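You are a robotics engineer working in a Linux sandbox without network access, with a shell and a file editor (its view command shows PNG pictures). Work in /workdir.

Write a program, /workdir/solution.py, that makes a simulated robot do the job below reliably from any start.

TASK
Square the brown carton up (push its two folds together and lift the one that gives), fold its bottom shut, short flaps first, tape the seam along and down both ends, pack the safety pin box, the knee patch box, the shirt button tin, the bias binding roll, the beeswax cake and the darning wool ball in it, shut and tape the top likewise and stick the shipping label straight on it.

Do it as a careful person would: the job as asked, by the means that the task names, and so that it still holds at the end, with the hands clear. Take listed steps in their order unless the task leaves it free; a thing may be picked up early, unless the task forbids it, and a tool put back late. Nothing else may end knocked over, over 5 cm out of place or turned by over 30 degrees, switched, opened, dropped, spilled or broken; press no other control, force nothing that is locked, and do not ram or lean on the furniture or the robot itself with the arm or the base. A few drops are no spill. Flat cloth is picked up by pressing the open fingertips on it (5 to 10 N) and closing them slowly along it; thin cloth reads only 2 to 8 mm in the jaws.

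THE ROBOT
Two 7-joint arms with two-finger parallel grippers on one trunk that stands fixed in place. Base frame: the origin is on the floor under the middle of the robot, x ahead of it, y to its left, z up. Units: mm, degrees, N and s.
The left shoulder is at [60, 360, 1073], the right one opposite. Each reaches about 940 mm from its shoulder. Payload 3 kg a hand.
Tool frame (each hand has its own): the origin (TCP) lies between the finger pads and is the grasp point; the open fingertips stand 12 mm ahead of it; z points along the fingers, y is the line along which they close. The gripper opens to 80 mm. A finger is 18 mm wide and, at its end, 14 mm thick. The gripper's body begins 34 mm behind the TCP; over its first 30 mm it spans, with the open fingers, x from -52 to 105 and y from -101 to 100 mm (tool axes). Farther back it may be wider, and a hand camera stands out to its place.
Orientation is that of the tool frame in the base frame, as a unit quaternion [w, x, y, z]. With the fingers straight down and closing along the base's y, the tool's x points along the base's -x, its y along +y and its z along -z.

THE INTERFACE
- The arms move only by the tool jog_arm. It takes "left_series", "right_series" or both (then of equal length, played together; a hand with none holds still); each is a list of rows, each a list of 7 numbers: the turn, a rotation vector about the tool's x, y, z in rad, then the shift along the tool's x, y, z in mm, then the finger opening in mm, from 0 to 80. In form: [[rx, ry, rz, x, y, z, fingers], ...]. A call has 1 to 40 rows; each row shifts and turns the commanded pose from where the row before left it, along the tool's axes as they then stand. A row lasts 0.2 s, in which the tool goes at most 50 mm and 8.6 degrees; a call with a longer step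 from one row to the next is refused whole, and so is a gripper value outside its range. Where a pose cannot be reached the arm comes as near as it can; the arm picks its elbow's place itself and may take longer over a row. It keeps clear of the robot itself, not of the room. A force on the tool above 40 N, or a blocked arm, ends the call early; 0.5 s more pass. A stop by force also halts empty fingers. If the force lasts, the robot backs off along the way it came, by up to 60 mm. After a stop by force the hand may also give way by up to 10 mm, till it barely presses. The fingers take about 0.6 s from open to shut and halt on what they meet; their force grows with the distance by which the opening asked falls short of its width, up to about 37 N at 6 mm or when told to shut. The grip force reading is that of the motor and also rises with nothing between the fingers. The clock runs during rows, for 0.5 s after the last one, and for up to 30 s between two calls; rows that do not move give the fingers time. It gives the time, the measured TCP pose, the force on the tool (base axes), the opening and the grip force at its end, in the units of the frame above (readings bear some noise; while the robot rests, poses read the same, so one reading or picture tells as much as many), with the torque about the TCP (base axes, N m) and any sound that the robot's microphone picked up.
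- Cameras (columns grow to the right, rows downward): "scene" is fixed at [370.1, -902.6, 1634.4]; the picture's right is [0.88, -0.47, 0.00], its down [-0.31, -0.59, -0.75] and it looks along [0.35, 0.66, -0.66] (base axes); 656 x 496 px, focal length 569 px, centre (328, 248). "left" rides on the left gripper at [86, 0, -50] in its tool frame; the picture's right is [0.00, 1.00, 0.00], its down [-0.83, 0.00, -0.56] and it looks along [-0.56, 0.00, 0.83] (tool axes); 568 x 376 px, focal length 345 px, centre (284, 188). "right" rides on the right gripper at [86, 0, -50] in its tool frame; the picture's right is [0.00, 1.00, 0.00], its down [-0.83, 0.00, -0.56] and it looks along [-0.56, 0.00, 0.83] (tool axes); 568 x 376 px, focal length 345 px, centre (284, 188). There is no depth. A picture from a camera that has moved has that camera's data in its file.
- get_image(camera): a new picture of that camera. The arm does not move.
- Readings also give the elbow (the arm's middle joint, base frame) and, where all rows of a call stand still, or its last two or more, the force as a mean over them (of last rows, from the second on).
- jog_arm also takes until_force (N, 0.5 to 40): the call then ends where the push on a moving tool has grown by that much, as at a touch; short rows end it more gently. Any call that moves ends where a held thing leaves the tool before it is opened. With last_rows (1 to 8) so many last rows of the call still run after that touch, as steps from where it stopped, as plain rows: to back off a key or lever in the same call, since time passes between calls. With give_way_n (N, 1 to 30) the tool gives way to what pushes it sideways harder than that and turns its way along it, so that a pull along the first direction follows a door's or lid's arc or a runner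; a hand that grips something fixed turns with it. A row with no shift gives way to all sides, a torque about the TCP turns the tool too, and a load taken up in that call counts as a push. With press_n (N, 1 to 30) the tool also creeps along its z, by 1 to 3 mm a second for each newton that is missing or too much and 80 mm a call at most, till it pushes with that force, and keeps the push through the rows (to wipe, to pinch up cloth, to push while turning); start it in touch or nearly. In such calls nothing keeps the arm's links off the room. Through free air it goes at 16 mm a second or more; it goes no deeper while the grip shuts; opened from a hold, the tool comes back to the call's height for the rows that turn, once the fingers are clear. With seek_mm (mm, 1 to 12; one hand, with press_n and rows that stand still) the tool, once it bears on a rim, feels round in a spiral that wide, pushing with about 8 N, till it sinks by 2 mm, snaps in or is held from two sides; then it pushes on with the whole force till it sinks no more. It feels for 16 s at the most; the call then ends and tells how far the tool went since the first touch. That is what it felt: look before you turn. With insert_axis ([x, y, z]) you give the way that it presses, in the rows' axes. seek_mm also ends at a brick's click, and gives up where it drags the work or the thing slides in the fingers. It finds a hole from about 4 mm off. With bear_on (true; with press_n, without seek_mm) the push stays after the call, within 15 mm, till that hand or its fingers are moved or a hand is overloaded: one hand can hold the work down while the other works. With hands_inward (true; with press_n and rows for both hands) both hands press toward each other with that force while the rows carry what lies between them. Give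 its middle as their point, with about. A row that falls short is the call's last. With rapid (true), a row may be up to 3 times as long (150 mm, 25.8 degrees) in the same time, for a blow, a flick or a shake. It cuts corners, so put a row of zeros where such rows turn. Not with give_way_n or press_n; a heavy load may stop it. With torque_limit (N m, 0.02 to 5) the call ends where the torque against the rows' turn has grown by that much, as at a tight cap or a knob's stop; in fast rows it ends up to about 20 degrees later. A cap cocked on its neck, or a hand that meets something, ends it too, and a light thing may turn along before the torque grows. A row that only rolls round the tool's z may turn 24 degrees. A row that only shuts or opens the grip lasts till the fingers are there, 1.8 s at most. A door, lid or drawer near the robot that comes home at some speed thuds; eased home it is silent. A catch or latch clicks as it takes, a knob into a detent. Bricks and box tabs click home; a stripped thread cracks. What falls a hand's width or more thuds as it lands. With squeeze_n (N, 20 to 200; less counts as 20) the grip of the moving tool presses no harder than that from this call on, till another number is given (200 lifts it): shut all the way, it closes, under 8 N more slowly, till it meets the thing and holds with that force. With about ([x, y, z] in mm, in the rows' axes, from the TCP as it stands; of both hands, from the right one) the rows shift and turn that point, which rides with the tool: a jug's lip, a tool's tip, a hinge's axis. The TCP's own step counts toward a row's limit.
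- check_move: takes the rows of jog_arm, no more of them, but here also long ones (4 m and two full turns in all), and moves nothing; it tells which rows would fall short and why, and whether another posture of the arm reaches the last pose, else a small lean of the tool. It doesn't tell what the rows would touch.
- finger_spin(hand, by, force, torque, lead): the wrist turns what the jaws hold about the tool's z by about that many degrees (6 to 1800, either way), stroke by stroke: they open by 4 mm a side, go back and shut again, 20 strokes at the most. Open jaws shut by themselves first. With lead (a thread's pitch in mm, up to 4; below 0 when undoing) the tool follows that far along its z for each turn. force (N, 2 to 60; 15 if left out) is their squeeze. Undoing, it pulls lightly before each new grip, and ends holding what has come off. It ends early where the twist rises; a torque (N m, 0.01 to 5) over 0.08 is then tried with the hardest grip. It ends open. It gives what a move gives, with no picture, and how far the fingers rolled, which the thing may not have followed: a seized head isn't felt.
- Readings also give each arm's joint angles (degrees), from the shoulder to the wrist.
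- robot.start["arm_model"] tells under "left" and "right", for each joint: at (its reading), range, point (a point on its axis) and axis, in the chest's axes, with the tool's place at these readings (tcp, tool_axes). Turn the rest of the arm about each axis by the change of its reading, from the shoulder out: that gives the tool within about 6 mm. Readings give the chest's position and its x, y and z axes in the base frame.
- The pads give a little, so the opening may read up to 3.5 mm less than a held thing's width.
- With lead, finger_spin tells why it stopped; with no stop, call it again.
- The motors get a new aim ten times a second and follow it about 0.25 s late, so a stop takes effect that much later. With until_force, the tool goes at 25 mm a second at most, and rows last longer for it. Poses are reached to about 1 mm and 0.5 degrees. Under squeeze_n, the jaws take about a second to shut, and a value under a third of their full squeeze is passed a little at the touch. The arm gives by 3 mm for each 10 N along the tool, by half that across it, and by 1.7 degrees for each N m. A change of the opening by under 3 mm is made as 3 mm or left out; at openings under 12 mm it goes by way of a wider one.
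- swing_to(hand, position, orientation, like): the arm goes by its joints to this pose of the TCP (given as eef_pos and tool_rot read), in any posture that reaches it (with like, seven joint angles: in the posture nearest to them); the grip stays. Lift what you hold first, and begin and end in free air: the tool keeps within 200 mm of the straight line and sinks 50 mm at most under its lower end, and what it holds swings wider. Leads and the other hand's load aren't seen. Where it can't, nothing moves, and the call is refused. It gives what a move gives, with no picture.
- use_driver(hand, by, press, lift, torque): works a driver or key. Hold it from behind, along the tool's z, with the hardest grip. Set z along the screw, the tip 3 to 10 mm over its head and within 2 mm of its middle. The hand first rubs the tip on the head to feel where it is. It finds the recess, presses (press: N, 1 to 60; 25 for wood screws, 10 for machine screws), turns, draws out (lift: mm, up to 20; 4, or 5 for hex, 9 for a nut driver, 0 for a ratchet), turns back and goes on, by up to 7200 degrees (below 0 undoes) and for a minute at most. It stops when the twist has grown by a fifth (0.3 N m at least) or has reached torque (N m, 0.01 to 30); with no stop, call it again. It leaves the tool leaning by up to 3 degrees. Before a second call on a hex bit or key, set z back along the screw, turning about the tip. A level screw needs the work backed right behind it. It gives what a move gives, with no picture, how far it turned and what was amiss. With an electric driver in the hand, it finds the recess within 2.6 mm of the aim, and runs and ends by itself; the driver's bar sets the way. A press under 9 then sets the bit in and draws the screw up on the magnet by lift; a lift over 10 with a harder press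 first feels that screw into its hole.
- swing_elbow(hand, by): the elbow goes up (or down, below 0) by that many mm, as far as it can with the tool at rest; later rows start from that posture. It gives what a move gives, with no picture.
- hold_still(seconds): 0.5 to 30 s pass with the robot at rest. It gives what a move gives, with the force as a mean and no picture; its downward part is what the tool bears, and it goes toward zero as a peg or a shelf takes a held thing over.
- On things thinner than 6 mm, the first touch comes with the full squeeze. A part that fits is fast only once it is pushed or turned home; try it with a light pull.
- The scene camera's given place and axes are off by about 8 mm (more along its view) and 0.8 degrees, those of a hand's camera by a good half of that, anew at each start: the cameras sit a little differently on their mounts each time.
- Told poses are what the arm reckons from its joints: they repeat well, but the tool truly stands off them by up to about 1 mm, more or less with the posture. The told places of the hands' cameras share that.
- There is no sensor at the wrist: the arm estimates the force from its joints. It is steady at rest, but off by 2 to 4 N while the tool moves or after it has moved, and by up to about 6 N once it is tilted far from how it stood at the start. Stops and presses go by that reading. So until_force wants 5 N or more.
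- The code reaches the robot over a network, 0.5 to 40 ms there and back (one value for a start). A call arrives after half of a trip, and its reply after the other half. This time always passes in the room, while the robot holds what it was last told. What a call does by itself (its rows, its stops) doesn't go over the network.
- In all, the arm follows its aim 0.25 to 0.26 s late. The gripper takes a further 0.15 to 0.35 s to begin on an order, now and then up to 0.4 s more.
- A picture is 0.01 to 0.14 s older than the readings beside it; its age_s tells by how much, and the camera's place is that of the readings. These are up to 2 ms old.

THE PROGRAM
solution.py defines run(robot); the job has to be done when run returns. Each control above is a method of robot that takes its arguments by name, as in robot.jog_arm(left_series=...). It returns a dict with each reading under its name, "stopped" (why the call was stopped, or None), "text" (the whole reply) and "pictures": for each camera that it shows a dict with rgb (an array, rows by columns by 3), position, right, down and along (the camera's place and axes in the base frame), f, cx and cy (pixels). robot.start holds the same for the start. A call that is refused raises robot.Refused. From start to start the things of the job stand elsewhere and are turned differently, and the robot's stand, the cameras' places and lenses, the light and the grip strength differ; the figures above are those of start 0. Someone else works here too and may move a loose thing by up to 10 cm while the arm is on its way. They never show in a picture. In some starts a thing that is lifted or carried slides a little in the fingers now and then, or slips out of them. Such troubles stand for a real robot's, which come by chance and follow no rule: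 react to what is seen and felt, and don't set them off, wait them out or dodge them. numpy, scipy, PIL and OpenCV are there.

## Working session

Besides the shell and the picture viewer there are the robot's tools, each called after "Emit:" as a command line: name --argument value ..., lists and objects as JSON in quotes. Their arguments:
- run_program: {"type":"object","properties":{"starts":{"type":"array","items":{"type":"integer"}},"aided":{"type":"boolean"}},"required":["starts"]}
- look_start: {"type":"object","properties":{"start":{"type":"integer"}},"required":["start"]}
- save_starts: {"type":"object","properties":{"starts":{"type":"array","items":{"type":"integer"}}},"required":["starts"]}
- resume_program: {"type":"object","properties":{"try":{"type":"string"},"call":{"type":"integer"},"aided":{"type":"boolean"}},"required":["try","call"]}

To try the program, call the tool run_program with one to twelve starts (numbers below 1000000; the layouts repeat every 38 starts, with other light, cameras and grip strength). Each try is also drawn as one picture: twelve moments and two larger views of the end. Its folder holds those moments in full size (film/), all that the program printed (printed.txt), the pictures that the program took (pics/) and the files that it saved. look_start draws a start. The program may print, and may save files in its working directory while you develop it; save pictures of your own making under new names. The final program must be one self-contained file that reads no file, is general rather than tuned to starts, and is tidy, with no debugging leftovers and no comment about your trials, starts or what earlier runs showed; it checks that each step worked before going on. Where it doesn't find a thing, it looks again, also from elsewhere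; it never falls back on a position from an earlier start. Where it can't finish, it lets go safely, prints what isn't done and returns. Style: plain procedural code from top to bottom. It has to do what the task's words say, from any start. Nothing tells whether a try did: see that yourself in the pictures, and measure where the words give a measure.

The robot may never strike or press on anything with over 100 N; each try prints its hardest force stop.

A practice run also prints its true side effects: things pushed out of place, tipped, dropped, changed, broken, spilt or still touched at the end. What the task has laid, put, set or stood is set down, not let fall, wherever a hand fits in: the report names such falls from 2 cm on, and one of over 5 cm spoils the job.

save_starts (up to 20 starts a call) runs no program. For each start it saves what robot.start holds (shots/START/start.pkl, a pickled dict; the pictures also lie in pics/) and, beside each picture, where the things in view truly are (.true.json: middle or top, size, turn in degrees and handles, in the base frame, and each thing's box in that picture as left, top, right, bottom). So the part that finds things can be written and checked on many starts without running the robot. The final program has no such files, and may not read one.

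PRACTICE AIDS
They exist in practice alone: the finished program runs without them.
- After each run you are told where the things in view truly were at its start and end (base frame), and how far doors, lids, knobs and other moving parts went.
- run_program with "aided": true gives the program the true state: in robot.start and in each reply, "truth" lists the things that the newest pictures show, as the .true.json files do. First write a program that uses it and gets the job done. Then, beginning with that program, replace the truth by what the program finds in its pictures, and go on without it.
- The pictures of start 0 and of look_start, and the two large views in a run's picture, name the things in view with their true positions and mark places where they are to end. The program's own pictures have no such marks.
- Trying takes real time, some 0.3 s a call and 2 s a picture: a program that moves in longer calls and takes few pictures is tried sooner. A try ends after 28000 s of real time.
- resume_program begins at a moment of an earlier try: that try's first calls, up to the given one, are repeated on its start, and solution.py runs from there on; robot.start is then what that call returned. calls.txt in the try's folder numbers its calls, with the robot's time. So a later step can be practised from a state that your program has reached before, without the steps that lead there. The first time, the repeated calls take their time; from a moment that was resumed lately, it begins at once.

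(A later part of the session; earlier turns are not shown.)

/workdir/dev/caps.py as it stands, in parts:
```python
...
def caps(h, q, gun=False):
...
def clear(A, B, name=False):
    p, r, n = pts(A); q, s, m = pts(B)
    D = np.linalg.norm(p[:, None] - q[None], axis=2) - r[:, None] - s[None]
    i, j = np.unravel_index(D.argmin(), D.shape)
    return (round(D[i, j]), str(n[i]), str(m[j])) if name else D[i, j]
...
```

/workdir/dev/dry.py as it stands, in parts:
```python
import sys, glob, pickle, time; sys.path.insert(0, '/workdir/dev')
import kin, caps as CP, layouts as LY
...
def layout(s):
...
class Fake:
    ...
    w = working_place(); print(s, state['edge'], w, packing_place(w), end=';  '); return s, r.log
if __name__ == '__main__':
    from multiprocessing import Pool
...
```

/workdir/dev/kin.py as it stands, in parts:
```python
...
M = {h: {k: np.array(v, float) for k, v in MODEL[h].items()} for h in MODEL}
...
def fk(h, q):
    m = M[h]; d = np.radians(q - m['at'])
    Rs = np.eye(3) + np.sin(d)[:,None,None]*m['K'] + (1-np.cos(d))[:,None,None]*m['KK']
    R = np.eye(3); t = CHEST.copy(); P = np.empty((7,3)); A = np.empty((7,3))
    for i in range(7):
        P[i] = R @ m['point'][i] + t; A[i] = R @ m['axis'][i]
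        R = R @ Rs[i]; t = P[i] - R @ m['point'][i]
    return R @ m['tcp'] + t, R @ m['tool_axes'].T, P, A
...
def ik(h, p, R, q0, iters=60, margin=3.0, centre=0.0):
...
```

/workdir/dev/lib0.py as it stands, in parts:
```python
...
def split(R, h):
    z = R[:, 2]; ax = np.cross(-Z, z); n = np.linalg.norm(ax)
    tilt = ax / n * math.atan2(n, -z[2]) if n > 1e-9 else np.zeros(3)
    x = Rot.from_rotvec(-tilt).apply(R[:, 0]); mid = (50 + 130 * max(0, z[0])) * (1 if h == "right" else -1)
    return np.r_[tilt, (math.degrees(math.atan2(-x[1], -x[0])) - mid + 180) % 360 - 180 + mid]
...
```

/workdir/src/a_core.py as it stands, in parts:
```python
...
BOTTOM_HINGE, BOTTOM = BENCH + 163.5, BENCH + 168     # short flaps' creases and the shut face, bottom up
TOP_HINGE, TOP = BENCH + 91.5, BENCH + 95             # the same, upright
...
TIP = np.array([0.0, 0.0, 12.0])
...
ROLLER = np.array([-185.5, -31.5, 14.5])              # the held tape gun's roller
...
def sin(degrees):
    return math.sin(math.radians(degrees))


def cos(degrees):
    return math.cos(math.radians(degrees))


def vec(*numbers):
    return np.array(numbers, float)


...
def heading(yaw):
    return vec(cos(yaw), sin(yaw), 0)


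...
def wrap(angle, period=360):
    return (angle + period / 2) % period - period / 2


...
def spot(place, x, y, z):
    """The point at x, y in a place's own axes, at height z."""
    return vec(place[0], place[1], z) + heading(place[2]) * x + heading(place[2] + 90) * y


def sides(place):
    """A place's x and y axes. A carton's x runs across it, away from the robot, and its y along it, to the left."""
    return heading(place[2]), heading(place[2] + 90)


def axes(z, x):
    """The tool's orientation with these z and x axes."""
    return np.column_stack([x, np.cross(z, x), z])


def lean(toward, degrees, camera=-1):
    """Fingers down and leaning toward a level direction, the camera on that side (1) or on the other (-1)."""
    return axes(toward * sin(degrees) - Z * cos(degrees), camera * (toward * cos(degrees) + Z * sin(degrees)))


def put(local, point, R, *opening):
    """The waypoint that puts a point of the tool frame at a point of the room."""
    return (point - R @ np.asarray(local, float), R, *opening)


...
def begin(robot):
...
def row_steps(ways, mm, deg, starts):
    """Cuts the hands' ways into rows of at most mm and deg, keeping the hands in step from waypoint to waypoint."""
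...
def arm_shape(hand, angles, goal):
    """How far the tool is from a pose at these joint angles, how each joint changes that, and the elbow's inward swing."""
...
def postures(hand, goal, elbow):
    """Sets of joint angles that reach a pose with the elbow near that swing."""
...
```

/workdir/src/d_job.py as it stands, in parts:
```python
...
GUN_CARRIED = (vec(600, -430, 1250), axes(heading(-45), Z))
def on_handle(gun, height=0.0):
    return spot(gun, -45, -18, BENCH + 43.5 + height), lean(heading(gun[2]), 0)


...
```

```bash
cd /workdir; cat > dev/cross6.py <<'E'
import sys; sys.path.insert(0,'/workdir/dev')
from dry import *
r=Fake(0,layout(0)); begin(r)
def track(h,q,way,mm=30):
    out=[]
    for g in row_steps({h:way[1:]},mm,7,{h:way[0]})[h]:
        q,e,a=kin.ik(h,g[0],g[1],q,25,1.0); rg=kin.M[h]['range']; sl=np.minimum(q-rg[:,0],rg[:,1]-q)
        out.append((q,sl.min() if max(e,a)<1 else -max(e,a),sl.argmin()+1))
    return out
def best(h,way,e):
    c=[(min(x[1] for x in track(h,q,way,60)) - abs(wrap(arm_shape(h,q,way[0])[2]-e))/3,tuple(q)) for q in postures(h,way[0],e)]
    return np.array(max(c)[1]) if c else None
WORKS=[(600,-120,-4),(667,-110,-4),(600,-10,5),(667,30,10)]
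def right_track(box,top,er):
    across,along=sides(box); gun=vec(box[0]+50,box[1]-370,0)
    roller=lambda a,h,p: put(ROLLER,spot(box,0,a,top+h),axes(across,along*cos(p)+Z*sin(p)))
    w0=[on_handle(gun,190),on_handle(gun,0),on_handle(gun,220),GUN_CARRIED,roller(-200,40,80),roller(-150,-48,85),roller(-120,-48,85),roller(-80,12,80)]
    w1=[w0[-1],roller(0,11,55),roller(100,10,35),roller(108,10,0)]; w2=[w1[-1],roller(125,0,0),roller(120,-52,20)]; w3=[w2[-1],roller(129,-52,47),roller(165,70,47),roller(0,70,55),roller(-170,70,70)]
    q=best('right',w0+w1+w2+w3,er); T=[]
    if q is None: return None
    for w in (w0,w1,w2,w3): T.append(track('right',q,w)); q=T[-1][-1][0]
    return T
if __name__=='__main__':
    R={}
    for er in (0,-20,-40,-60):
        for box in WORKS:
            for top in (TOP,BOTTOM):
                T=R[er,box,top]=right_track(vec(*box),top,er)
                if T is None: print(er,box,top,None); continue
                A=sum(T,[]); m=min(A,key=lambda x:x[1]); C=[CP.caps('right',x[0]) for x in A]
                print(er,box,top,f"slack {m[1]:.0f} j{m[2]}",T[0][0][0],T[2][-1][0],'elbow',kin.fk('right',T[2][-1][0])[2][3],'low',round(min(min(a[2],b[2])-rr for c in C[20:] for k,(a,b,rr) in c.items() if k not in('fing','body','cam'))))
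    pickle.dump(R,open('/tmp/R.pkl','wb'))
E
OMP_NUM_THREADS=1 python3 dev/cross6.py | cut -c1-160
```

```text
0 (600, -120, -4) 975.0 slack 5 j5 [ -9.   1.  -6. 111.   0.  68. -15.] [  36.   37.   23.   99. -121.   77. -116.] elbow [ 243. -186. 1279.] low 959
0 (600, -120, -4) 1048.0 slack 11 j5 [ -9.   1.  -6. 111.   0.  68. -15.] [  33.   31.   27.  100. -119.   74. -122.] elbow [ 228. -207. 1307.] low 1011
0 (667, -110, -4) 975.0 slack 5 j5 [-12.  13.  -0.  96.   0.  72. -13.] [  37.   44.   18.   86. -122.   70. -119.] elbow [ 266. -173. 1244.] low 959
0 (667, -110, -4) 1048.0 slack 10 j5 [-12.  13.  -0.  96.   0.  72. -13.] [  35.   38.   20.   86. -119.   67. -125.] elbow [ 253. -189. 1273.] low 1011
0 (600, -10, 5) 975.0 slack 8 j5 [ 11.  -2. -15. 114.  -1.  67.  -4.] [  54.   43.   10.   86. -117.   68. -118.] elbow [ 210. -130. 1250.] low 959
0 (600, -10, 5) 1048.0 slack 13 j5 [ 11.  -2. -15. 114.  -1.  67.  -4.] [  53.   37.   11.   87. -115.   66. -124.] elbow [ 201. -149. 1279.] low 1011
0 (667, 30, 10) 975.0 slack 1 j1 [-163.  -10.  162.  100.    3.   71.   -2.] [-103.  -55.  149.   71.  -97.   43. -116.] elbow [ 169.  -78. 1196.] low 958
0 (667, 30, 10) 1048.0 slack 5 j5 [  0.  10.  -0. 100.   0.  71.   0.] [  49.   45.   13.   73. -119.   58. -128.] elbow [ 229. -134. 1238.] low 1011
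-20 (600, -120, -4) 975.0 slack 1 j5 [-93.   7.  80. 110.  -7.  69. -10.] [  22.   42.   41.  100. -130.   84. -120.] elbow [ 280. -213. 1264.] low 959
-20 (600, -120, -4) 1048.0 slack 1 j5 [-93.   7.  80. 110.  -7.  69. -10.] [  10.   42.   57.  101. -133.   87. -129.] elbow [ 291. -249. 1275.] low 1011
-20 (667, -110, -4) 975.0 slack 1 j5 [-59.  19.  54.  95. -16.  73.  -2.] [  21.   51.   41.   87. -135.   79. -126.] elbow [ 307. -209. 1224.] low 958
-20 (667, -110, -4) 1048.0 slack 6 j5 [-34.  14.  24.  96.  -6.  72.  -9.] [  22.   43.   38.   87. -128.   74. -129.] elbow [ 283. -213. 1261.] low 1011
-20 (600, -10, 5) 975.0 slack 7 j5 [-96.  18.  99. 114. -19.  70.  10.] [ -87.  -52.  135.   85.  -87.   43. -113.] elbow [ 105.  -72. 1219.] low 958
-20 (600, -10, 5) 1048.0 slack 14 j5 [-96.  18.  99. 114. -19.  70.  10.] [ -87.  -45.  135.   86.  -88.   43. -120.] elbow [ 106.  -93. 1255.] low 1011
-20 (667, 30, 10) 975.0 slack 1 j5 [-56.  20.  64.  99. -19.  73.  12.] [  55.   51.    4.   72. -118.   57. -120.] elbow [ 224. -113. 1209.] low 958
-20 (667, 30, 10) 1048.0 slack 1 j5 [-56.  20.  64.  99. -19.  73.  12.] [  29.   53.   45.   75. -137.   69. -135.] elbow [ 282. -167. 1215.] low 1011
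-40 (600, -120, -4) 975.0 slack 5 j5 [-97.  23.  91. 110. -24.  73.   2.] [ -92.  -43.  138.   97.  -94.   50. -108.] elbow [ 125. -101. 1260.] low 959
-40 (600, -120, -4) 1048.0 slack 14 j5 [-97.  23.  91. 110. -24.  73.   2.] [ -93.  -35.  140.   98.  -96.   51. -115.] elbow [ 127. -132. 1297.] low 1011
-40 (667, -110, -4) 975.0 slack 1 j5 [-72.  31.  74.  94. -30.  78.   6.] [  21.   51.   41.   87. -135.   79. -126.] elbow [ 307. -209. 1224.] low 958
-40 (667, -110, -4) 1048.0 slack 1 j5 [-72.  31.  74.  94. -30.  78.   6.] [  14.   48.   51.   88. -136.   79. -133.] elbow [ 307. -233. 1244.] low 1011
-40 (600, -10, 5) 975.0 slack 7 j5 [-94.  23.  99. 113. -24.  72.  14.] [ -87.  -53.  134.   85.  -87.   43. -113.] elbow [ 104.  -71. 1218.] low 958
-40 (600, -10, 5) 1048.0 slack 14 j5 [-94.  23.  99. 113. -24.  72.  14.] [ -87.  -45.  134.   86.  -87.   43. -120.] elbow [ 105.  -92. 1254.] low 1011
-40 (667, 30, 10) 975.0 slack 1 j5 [-61.  25.  72.  99. -24.  75.  16.] [  55.   51.    5.   72. -119.   58. -120.] elbow [ 225. -113. 1209.] low 958
-40 (667, 30, 10) 1048.0 slack 1 j5 [-61.  25.  72.  99. -24.  75.  16.] [  29.   53.   45.   75. -137.   69. -136.] elbow [ 282. -167. 1215.] low 1011
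-60 (600, -120, -4) 975.0 slack 5 j5 [-96.  31.  94. 109. -32.  76.   7.] [ -91.  -44.  136.   97.  -93.   48. -108.] elbow [ 121.  -98. 1258.] low 959
-60 (600, -120, -4) 1048.0 slack 14 j5 [-96.  31.  94. 109. -32.  76.   7.] [ -92.  -35.  138.   98.  -95.   50. -115.] elbow [ 123. -129. 1295.] low 1011
-60 (667, -110, -4) 975.0 slack 5 j5 [ 106.  -36. -101.   94.  -36.   80.    9.] [  85.   56.  -51.   84.  -84.   39. -112.] elbow [ 151.  -76. 1207.] low 958
-60 (667, -110, -4) 1048.0 slack 12 j5 [-74.  36.  79.  94. -36.  80.   9.] [ -95.  -49.  129.   84.  -84.   38. -119.] elbow [ 148.  -95. 1243.] low 1011
-60 (600, -10, 5) 975.0 slack 7 j5 [-96.  18.  99. 114. -19.  70.  10.] [ -87.  -53.  135.   85.  -87.   43. -113.] elbow [ 105.  -71. 1219.] low 958
-60 (600, -10, 5) 1048.0 slack 14 j5 [-96.  18.  99. 114. -19.  70.  10.] [ -87.  -45.  135.   86.  -88.   43. -120.] elbow [ 106.  -92. 1255.] low 1011
-60 (667, 30, 10) 975.0 slack 1 j5 [-64.  30.  78.  98. -30.  77.  20.] [  55.   51.    5.   72. -119.   58. -121.] elbow [ 225. -114. 1209.] low 958
-60 (667, 30, 10) 1048.0 slack 1 j5 [-64.  30.  78.  98. -30.  77.  20.] [  29.   53.   45.   75. -137.   69. -135.] elbow [ 282. -167. 1215.] low 1011
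```

```bash
cd /workdir; cat > dev/cross7.py <<'E'
from cross6 import *
def right_track(box,top,er):
    across,along=sides(box)
    roller=lambda a,h,p: put(ROLLER,spot(box,0,a,top+h),axes(across,along*cos(p)+Z*sin(p)))
    w0=[roller(-200,40,80),roller(-150,-48,85),roller(-120,-48,85),roller(-80,12,80)]
    w1=[w0[-1],roller(0,11,55),roller(100,10,35),roller(108,10,0)]; w2=[w1[-1],roller(125,0,0),roller(120,-52,20)]; w3=[w2[-1],roller(129,-52,47),roller(165,70,47),roller(0,70,55),roller(-170,70,70)]
    q=best('right',w0+w1+w2+w3,er); T=[]
    if q is None: return None
    for w in (w0,w1,w2,w3): T.append(track('right',q,w)); q=T[-1][-1][0]
    return T
if __name__=='__main__':
    R={}
    for er in (0,-30,-50,-70):
        for box in WORKS:
            for top in (TOP,BOTTOM):
                T=R[er,box,top]=right_track(vec(*box),top,er)
                if T is None: print(er,box,top,None); continue
                A=sum(T,[]); m=min(A,key=lambda x:x[1]); C=[CP.caps('right',x[0]) for x in A]
                if top==TOP: print(er,box,f"slack {m[1]:.0f} j{m[2]}",T[0][0][0],T[2][-1][0],'elbow',kin.fk('right',T[2][-1][0])[2][3],'low',round(min(min(a[2],b[2])-rr for c in C for k,(a,b,rr) in c.items() if k not in('fing','body','cam'))))
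    pickle.dump(R,open('/tmp/R.pkl','wb'))
E
cd dev; OMP_NUM_THREADS=1 python3 cross7.py | cut -c1-160
```

```text
0 (600, -120, -4) slack 7 j5 [  25.  -30.  -18.  146. -156.   32.  -40.] [  50.   35.    7.   99. -115.   71. -113.] elbow [ 214. -165. 1284.] low 959
0 (667, -110, -4) slack 6 j5 [  44.  -19.  -36.  135. -156.   35.  -42.] [  63.   44.  -17.   84. -106.   56. -114.] elbow [ 209. -124. 1243.] low 959
0 (600, -10, 5) slack 8 j5 [  24.  -19.   -7.  138. -156.   32.  -33.] [  51.   43.   14.   87. -119.   70. -119.] elbow [ 217. -134. 1249.] low 959
0 (667, 30, 10) slack 1 j5 [ -73.   37.   99.  124. -157.   40.  -66.] [  28.   62.   49.   75. -146.   74. -133.] elbow [ 300. -163. 1175.] low 958
-30 (600, -120, -4) slack 7 j5 [-129.   39.  138.  149. -152.   40.  -59.] [-105.  -38.  155.   98. -103.   58. -109.] elbow [ 159. -125. 1277.] low 959
-30 (667, -110, -4) slack 6 j5 [-112.   31.  123.  137. -154.   41.  -57.] [-100.  -52.  137.   84.  -90.   43. -112.] elbow [ 165.  -88. 1220.] low 958
-30 (600, -10, 5) slack 8 j5 [-107.   32.  128.  141. -152.   42.  -58.] [ -92.  -49.  143.   85.  -93.   48. -113.] elbow [ 121.  -80. 1230.] low 959
-30 (667, 30, 10) slack 1 j5 [ -73.   40.   99.  124. -157.   41.  -68.] [  28.   62.   49.   75. -146.   74. -133.] elbow [ 300. -163. 1175.] low 958
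-50 (600, -120, -4) slack 4 j5 [-115.   51.  125.  150. -151.   47.  -74.] [ -87.  -47.  131.   97.  -90.   45. -108.] elbow [ 109.  -90. 1250.] low 959
-50 (667, -110, -4) slack 5 j5 [-109.   34.  120.  138. -153.   42.  -61.] [ -98.  -54.  133.   84.  -87.   41. -112.] elbow [ 159.  -82. 1214.] low 958
-50 (600, -10, 5) slack 7 j5 [-101.   37.  123.  141. -151.   45.  -64.] [ -87.  -53.  135.   85.  -87.   43. -113.] elbow [ 105.  -71. 1219.] low 958
-50 (667, 30, 10) slack 1 j5 [ -72.   42.   99.  124. -157.   42.  -70.] [  28.   62.   49.   75. -146.   74. -133.] elbow [ 300. -163. 1175.] low 958
-70 (600, -120, -4) slack 1 j5 [-108.   61.  120.  152. -151.   52.  -84.] [  12.   50.   55.  102. -139.   91. -126.] elbow [ 314. -238. 1238.] low 959
-70 (667, -110, -4) slack 4 j5 [-103.   42.  115.  139. -153.   46.  -69.] [  15.   56.   50.   88. -142.   83. -129.] elbow [ 325. -225. 1208.] low 958
-70 (600, -10, 5) slack 6 j5 [ -97.   42.  120.  142. -151.   47.  -69.] [ -83.  -56.  128.   85.  -82.   39. -113.] elbow [  91.  -64. 1207.] low 958
-70 (667, 30, 10) slack 1 j5 [ -72.   44.   99.  125. -157.   43.  -72.] [  28.   62.   49.   75. -146.   74. -133.] elbow [ 300. -163. 1175.] low 958
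```

```bash
cd /workdir/dev; cat > cross8.py <<'E'
from cross6 import *
from multiprocessing import Pool
WORKS=[(600,-120,-4),(667,-110,-4),(600,-10,5),(650,30,10)]
R={(box,top):right_track(vec(*box),top,0) for box in WORKS for top in (TOP,BOTTOM)}
RC={k:[[CP.caps('right',x[0],True) for x in t] for t in T] for k,T in R.items()}
def ev(p):
    psi,deg,a,el,ha,hh=p; res=[]
    for (box,top),C in RC.items():
        if top==BOTTOM and box[0]!=667: continue
        b=vec(*box); Rr=lean(heading(b[2]+psi),deg)
        anc=lambda a,h: put(TIP,spot(b,0,a,top+h),Rr)
        way=[anc(ha,hh),anc(a,hh-90),anc(a,0)]
        q=best('left',way,el)
        if q is None: return p,[(-99,'nopost')]
        T=track('left',q,way,40); L=[CP.caps('left',x[0]) for x in T]
        m=min(T,key=lambda x:x[1]); res.append((round(m[1]*3),f'j{m[2]}',box))
        res.append((*min(CP.clear(L[0],c,True) for c in C[1][::2]+C[3][::3]),'hover',box))
        res.append((*min(CP.clear(l,C[1][-1],True) for l in L),'down',box))
        res.append((*min(CP.clear(L[-1],c,True) for c in C[2][::2]),'leg',box))
    return p,sorted(res)
if __name__=='__main__':
    P=eval(sys.argv[1])
    out=Pool(2).map(ev,list(itertools.product(*P)))
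    for p,res in sorted(out,key=lambda o:-o[1][0][0])[:int(sys.argv[2])]: print(p,*res[:2])
E
time OMP_NUM_THREADS=1 python3 cross8.py "[(-90,-45,0,45),(0,20),(15,),(0,-25,-45),(15,120),(340,)]" 16 | cut -c1-200
```

```text
(-90, 0, 15, 0, 15, 340) (-99, 'nopost')
(-90, 0, 15, 0, 120, 340) (-99, 'nopost')
(-90, 0, 15, -25, 15, 340) (-99, 'nopost')
(-90, 0, 15, -25, 120, 340) (-99, 'nopost')
(-90, 0, 15, -45, 15, 340) (-99, 'nopost')
(-90, 0, 15, -45, 120, 340) (-99, 'nopost')
(-90, 20, 15, 0, 15, 340) (-99, 'nopost')
(-90, 20, 15, 0, 120, 340) (-99, 'nopost')
(-90, 20, 15, -25, 15, 340) (-99, 'nopost')
(-90, 20, 15, -25, 120, 340) (-99, 'nopost')
(-90, 20, 15, -45, 15, 340) (-99, 'nopost')
(-90, 20, 15, -45, 120, 340) (-99, 'nopost')
(-45, 0, 15, 0, 15, 340) (-99, 'nopost')
(-45, 0, 15, 0, 120, 340) (-99, 'nopost')
(-45, 0, 15, -25, 15, 340) (-99, 'nopost')
(-45, 0, 15, -25, 120, 340) (-99, 'nopost')
real	0m15.349s
user	0m23.336s
sys	0m0.229s
```

```bash
cd /workdir/dev; cat > cross9.py <<'E'
from cross6 import *
from multiprocessing import Pool
WORKS=[(600,-120,-4),(667,-110,-4),(600,-70,0),(600,-10,5),(640,30,8)]
R={(box,top):right_track(vec(*box),top,0) for box in WORKS for top in (TOP,BOTTOM)}
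RC={k:[[CP.caps('right',x[0],True) for x in t] for t in T] for k,T in R.items()}
NAMES='x0 el b1 h1 l1 b2 a2 h2 l2 psi deg a'.split()
def way_of(p,b,top):
    x0,el,b1,h1,l1,b2,a2,h2,l2,psi,deg,a=p; Rr=lean(heading(b[2]+psi),deg)
    anc=lambda h: put(TIP,spot(b,0,a,top+h),Rr); t=heading(psi)
    return [(vec(x0,500,top+h1),lean(t,l1)),(spot(b,b1,250,top+h1),lean(t,l1)),(spot(b,b2,a2,top+h2),lean(t,l2)),anc(60),anc(0)]
Q={}
def ev(p):
    res=[]
    for (box,top),C in RC.items():
        if top==BOTTOM and box[0]==600: continue
        b=vec(*box); way=way_of(p,b,top)
        def f(q):
            miss,_,sw=arm_shape('left',q,way[0]); return np.r_[miss,wrap(sw-p[1])/2]
        fit=least_squares(f,vec(-110,30,100,110,-10,55,0),max_nfev=30); q=fit.x
        if np.linalg.norm(fit.fun[:6])>2: return -99,[(-99,'nopost')]
        T=track('left',q,way,45); L=[CP.caps('left',x[0]) for x in T]
        m=min(T,key=lambda x:x[1]); res.append((round(m[1]*2.5),f'j{m[2]}',box,top))
        i=int(np.argmin([CP.clear(l,C[1][-1]) for l in L]))
        res.append((*CP.clear(L[i],C[1][-1],True),f'{i}/{len(L)}',box,top))
        res.append((*min(CP.clear(L[-1],c,True) for c in C[2][::3]),'leg',box,top))
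        res.append((*min(CP.clear(L[0],c,True) for c in C[1][-6::2]+C[3][:8:2]),'wait',box,top))
    res.sort(key=lambda x:x[0]); return res[0][0]+.2*res[1][0]+.1*res[3][0],res
if __name__=='__main__':
    p=vec(*eval(sys.argv[1])); sd=vec(20,6,20,15,5,15,25,15,5,12,5,15); rng=np.random.default_rng(0); s,res=ev(p); print(p,res[:3]); t0=time.time()
    with Pool(2) as pool:
        while time.time()-t0<float(sys.argv[2]):
            P=[np.round(p+sd*rng.normal(size=12)*(rng.random(12)<.35)) for _ in range(6)]
            for q in P: q[11]=np.clip(q[11],-50,50); q[10]=np.clip(q[10],-25,25)
            for q,(s2,r2) in zip(P,pool.map(ev,P)):
                if s2>s: p,s,res=q,s2,r2
    print(dict(zip(NAMES,p.astype(int).tolist()))); print(*res[:6],sep='\n')
E
OMP_NUM_THREADS=1 python3 cross9.py "(600,-30,-30,230,25,-20,40,190,25,0,0,15)" 400 | cut -c1-250
```

```text
[600. -30. -30. 230.  25. -20.  40. 190.  25.   0.   0.  15.] [(-58, 'fore1', 'fore2', '20/21', (667, -110, -4), 1048.0), (-58, 'fore1', 'fore2', 'leg', (667, -110, -4), 1048.0), (-47, 'fore1', 'fore2', '20/21', (667, -110, -4), 975.0)]
{'x0': 528, 'el': -24, 'b1': -40, 'h1': 255, 'l1': 29, 'b2': -23, 'a2': 37, 'h2': 150, 'l2': 26, 'psi': -72, 'deg': 25, 'a': 40}
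(-12, 'fore2', 'fore2', '19/20', (600, -120, -4), 975.0)
(-12, 'fore2', 'fore2', 'leg', (600, -120, -4), 975.0)
(-11, 'fore1', 'fore2', '19/20', (667, -110, -4), 975.0)
(-11, 'cam', 'roll', 'leg', (667, -110, -4), 975.0)
(-11, 'cam', 'roll', 'leg', (667, -110, -4), 1048.0)
(-11, 'cam', 'roll', 'leg', (600, -70, 0), 975.0)
```

```bash
cd /workdir/dev; cat > cross10.py <<'E'
from cross6 import *
def solve(h,goal,e,seed):
    def f(q):
        miss,_,sw=arm_shape(h,q,goal); return np.r_[miss,wrap(sw-e)/2]
    fit=least_squares(f,seed,max_nfev=40); return fit.x if np.linalg.norm(fit.fun)<2 else None
for box,top in (((667,-110,-4),BOTTOM),((600,-120,-4),TOP),((600,-70,0),TOP)):
    b=vec(*box); across,along=sides(b)
    roller=lambda a,h,p: put(ROLLER,spot(b,0,a,top+h),axes(across,along*cos(p)+Z*sin(p)))
    print(box,top)
    for psi,deg,a in ((0,0,15),(-45,15,30),(-90,20,30)):
      for er in (-60,-40,-15,20,45):
        qr=solve('right',roller(120,-52,20),er,vec(40,40,20,95,-120,75,-120)); C=CP.caps('right',qr,True); row=[]
        for el in (-40,-20,0,20):
            ql=solve('left',put(TIP,spot(b,0,a,top),lean(heading(b[2]+psi),deg)),el,vec(20,40,20,90,-10,60,50+psi))
            row.append('-' if ql is None else '%4d %s/%s'%CP.clear(CP.caps('left',ql),C,True))
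        print(' ',psi,deg,'er',er,qr[4:5],round(kin.fk('right',qr)[2][3][2]),*row)
E
OMP_NUM_THREADS=1 python3 cross10.py | cut -c1-150
```

```text
(667, -110, -4) 1048.0
  0 0 er -60 [-154.] 1184  -16 fore1/wrist    0 fore1/wrist    8 fore1/fore2    5 fore2/fore2
  0 0 er -40 [-139.] 1236  -26 fore1/wrist  -18 fore1/fore2  -18 fore2/fore2  -28 fore2/fore2
  0 0 er -15 [-121.] 1271  -37 fore1/fore2  -34 fore1/fore2  -41 fore1/fore2  -57 fore1/fore2
  0 0 er 20 [-97.] 1265  -39 fore1/fore2  -32 fore1/fore2  -37 fore1/fore2  -55 fore1/fore2
  0 0 er 45 [-76.] 1226  -33 fore1/wrist  -20 fore1/fore2  -21 fore0/fore2  -44 fore0/fore2
  -45 15 er -60 [-154.] 1184  -15 fore2/fore2  -11 fore2/fore2   -6 fore2/fore2   -2 fore2/fore2
  -45 15 er -40 [-139.] 1236  -27 fore2/fore2  -25 fore2/fore2  -24 fore2/fore2  -28 fore2/fore2
  -45 15 er -15 [-121.] 1271  -29 fore2/fore2  -26 fore2/fore2  -28 fore2/fore2  -39 fore2/fore2
  -45 15 er 20 [-97.] 1265  -19 fore2/fore2   -8 fore1/fore2  -17 fore1/fore2  -41 fore1/fore2
  -45 15 er 45 [-76.] 1226  -13 fore1/wrist   -2 fore1/fore2    0 fore1/fore2   -8 fore1/fore2
  -90 20 er -60 [-154.] 1184  -23 cam/roll  -23 cam/roll  -23 cam/roll  -23 cam/roll
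  -90 20 er -40 [-139.] 1236  -23 cam/roll  -23 cam/roll  -23 cam/roll  -23 cam/roll
  -90 20 er -15 [-121.] 1271  -23 cam/roll  -23 cam/roll  -23 cam/roll  -24 fore1/fore2
  -90 20 er 20 [-97.] 1265  -23 cam/roll  -23 cam/roll  -23 cam/roll  -32 fore1/fore2
  -90 20 er 45 [-76.] 1226  -23 cam/roll  -23 cam/roll  -23 cam/roll  -23 cam/roll
(600, -120, -4) 975.0
  0 0 er -60 [-156.] 1173   -5 wrist/fore1  -15 wrist/fore1  -24 wrist/fore1  -30 wrist/fore1
  0 0 er -40 [-140.] 1235   -2 wrist/fore1  -14 fore2/fore1  -29 fore2/fore2  -46 fore2/fore1
  0 0 er -15 [-122.] 1278   13 fore2/fore2    1 fore2/fore2  -20 fore2/fore2  -46 fore2/fore1
  0 0 er 20 [-99.] 1271   26 body/roll   26 body/roll   15 fore1/fore2  -20 fore1/fore2
  0 0 er 45 [-81.] 1223   26 body/roll   26 body/roll   14 elbow/fore2  -27 elbow/fore1
  -45 15 er -60 [-156.] 1173  -29 wrist/fore2  -40 wrist/fore2  -48 wrist/fore2  -50 wrist/fore1
  -45 15 er -40 [-140.] 1235  -25 fore2/fore2  -39 fore2/fore2  -51 fore2/fore2  -58 fore2/fore1
  -45 15 er -15 [-122.] 1278  -11 fore2/fore2  -22 fore2/fore2  -37 fore2/fore2  -56 fore2/fore1
  -45 15 er 20 [-99.] 1271   14 fore2/fore2   19 fore2/fore2    6 fore1/fore2  -29 fore1/fore2
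  -45 15 er 45 [-81.] 1223   22 fore2/wrist   24 body/roll   24 body/roll    2 elbow/fore0
  -90 20 er -60 [-156.] 1173  -23 cam/roll  -23 cam/roll  -23 cam/roll  -23 cam/roll
  -90 20 er -40 [-140.] 1235  -23 cam/roll  -23 cam/roll  -23 cam/roll  -23 cam/roll
  -90 20 er -15 [-122.] 1278  -23 cam/roll  -23 cam/roll  -23 cam/roll  -23 cam/roll
  -90 20 er 20 [-99.] 1271  -23 cam/roll  -23 cam/roll  -23 cam/roll  -23 cam/roll
  -90 20 er 45 [-81.] 1223  -23 cam/roll  -23 cam/roll  -23 cam/roll  -23 cam/roll
(600, -70, 0) 975.0
  0 0 er -60 [-156.] 1166   10 wrist/fore2   -1 wrist/fore1  -11 wrist/fore1  -15 wrist/fore1
  0 0 er -40 [-140.] 1224   12 wrist/fore1    3 fore2/fore1  -12 fore2/fore1  -30 fore2/fore1
  0 0 er -15 [-122.] 1265   26 body/roll   20 fore2/fore2    1 fore2/fore2  -28 fore2/fore1
  0 0 er 20 [-99.] 1258   26 body/roll   26 body/roll   26 body/roll    2 fore1/fore2
  0 0 er 45 [-80.] 1213   26 body/roll   26 body/roll   26 body/roll   -6 elbow/fore1
  -45 15 er -60 [-156.] 1166  -18 wrist/fore2  -31 wrist/fore2  -37 wrist/fore2  -38 wrist/fore1
  -45 15 er -40 [-140.] 1224  -13 fore2/fore2  -27 fore2/fore2  -39 fore2/fore2  -44 fore2/fore1
  -45 15 er -15 [-122.] 1265    1 fore2/fore2  -10 fore2/fore2  -22 fore2/fore2  -40 fore2/fore1
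  -45 15 er 20 [-99.] 1258   24 fore2/fore2   24 body/roll   22 fore1/fore2  -13 fore1/fore2
  -45 15 er 45 [-80.] 1213   24 fore2/wrist   24 body/roll   24 body/roll   19 elbow/fore0
  -90 20 er -60 [-156.] 1166  -23 cam/roll  -23 cam/roll  -23 cam/roll  -23 cam/roll
  -90 20 er -40 [-140.] 1224  -23 cam/roll  -23 cam/roll  -23 cam/roll  -23 cam/roll
  -90 20 er -15 [-122.] 1265  -23 cam/roll  -23 cam/roll  -23 cam/roll  -23 cam/roll
  -90 20 er 20 [-99.] 1258  -23 cam/roll  -23 cam/roll  -23 cam/roll  -23 cam/roll
  -90 20 er 45 [-80.] 1213  -23 cam/roll  -23 cam/roll  -23 cam/roll  -23 cam/roll
```

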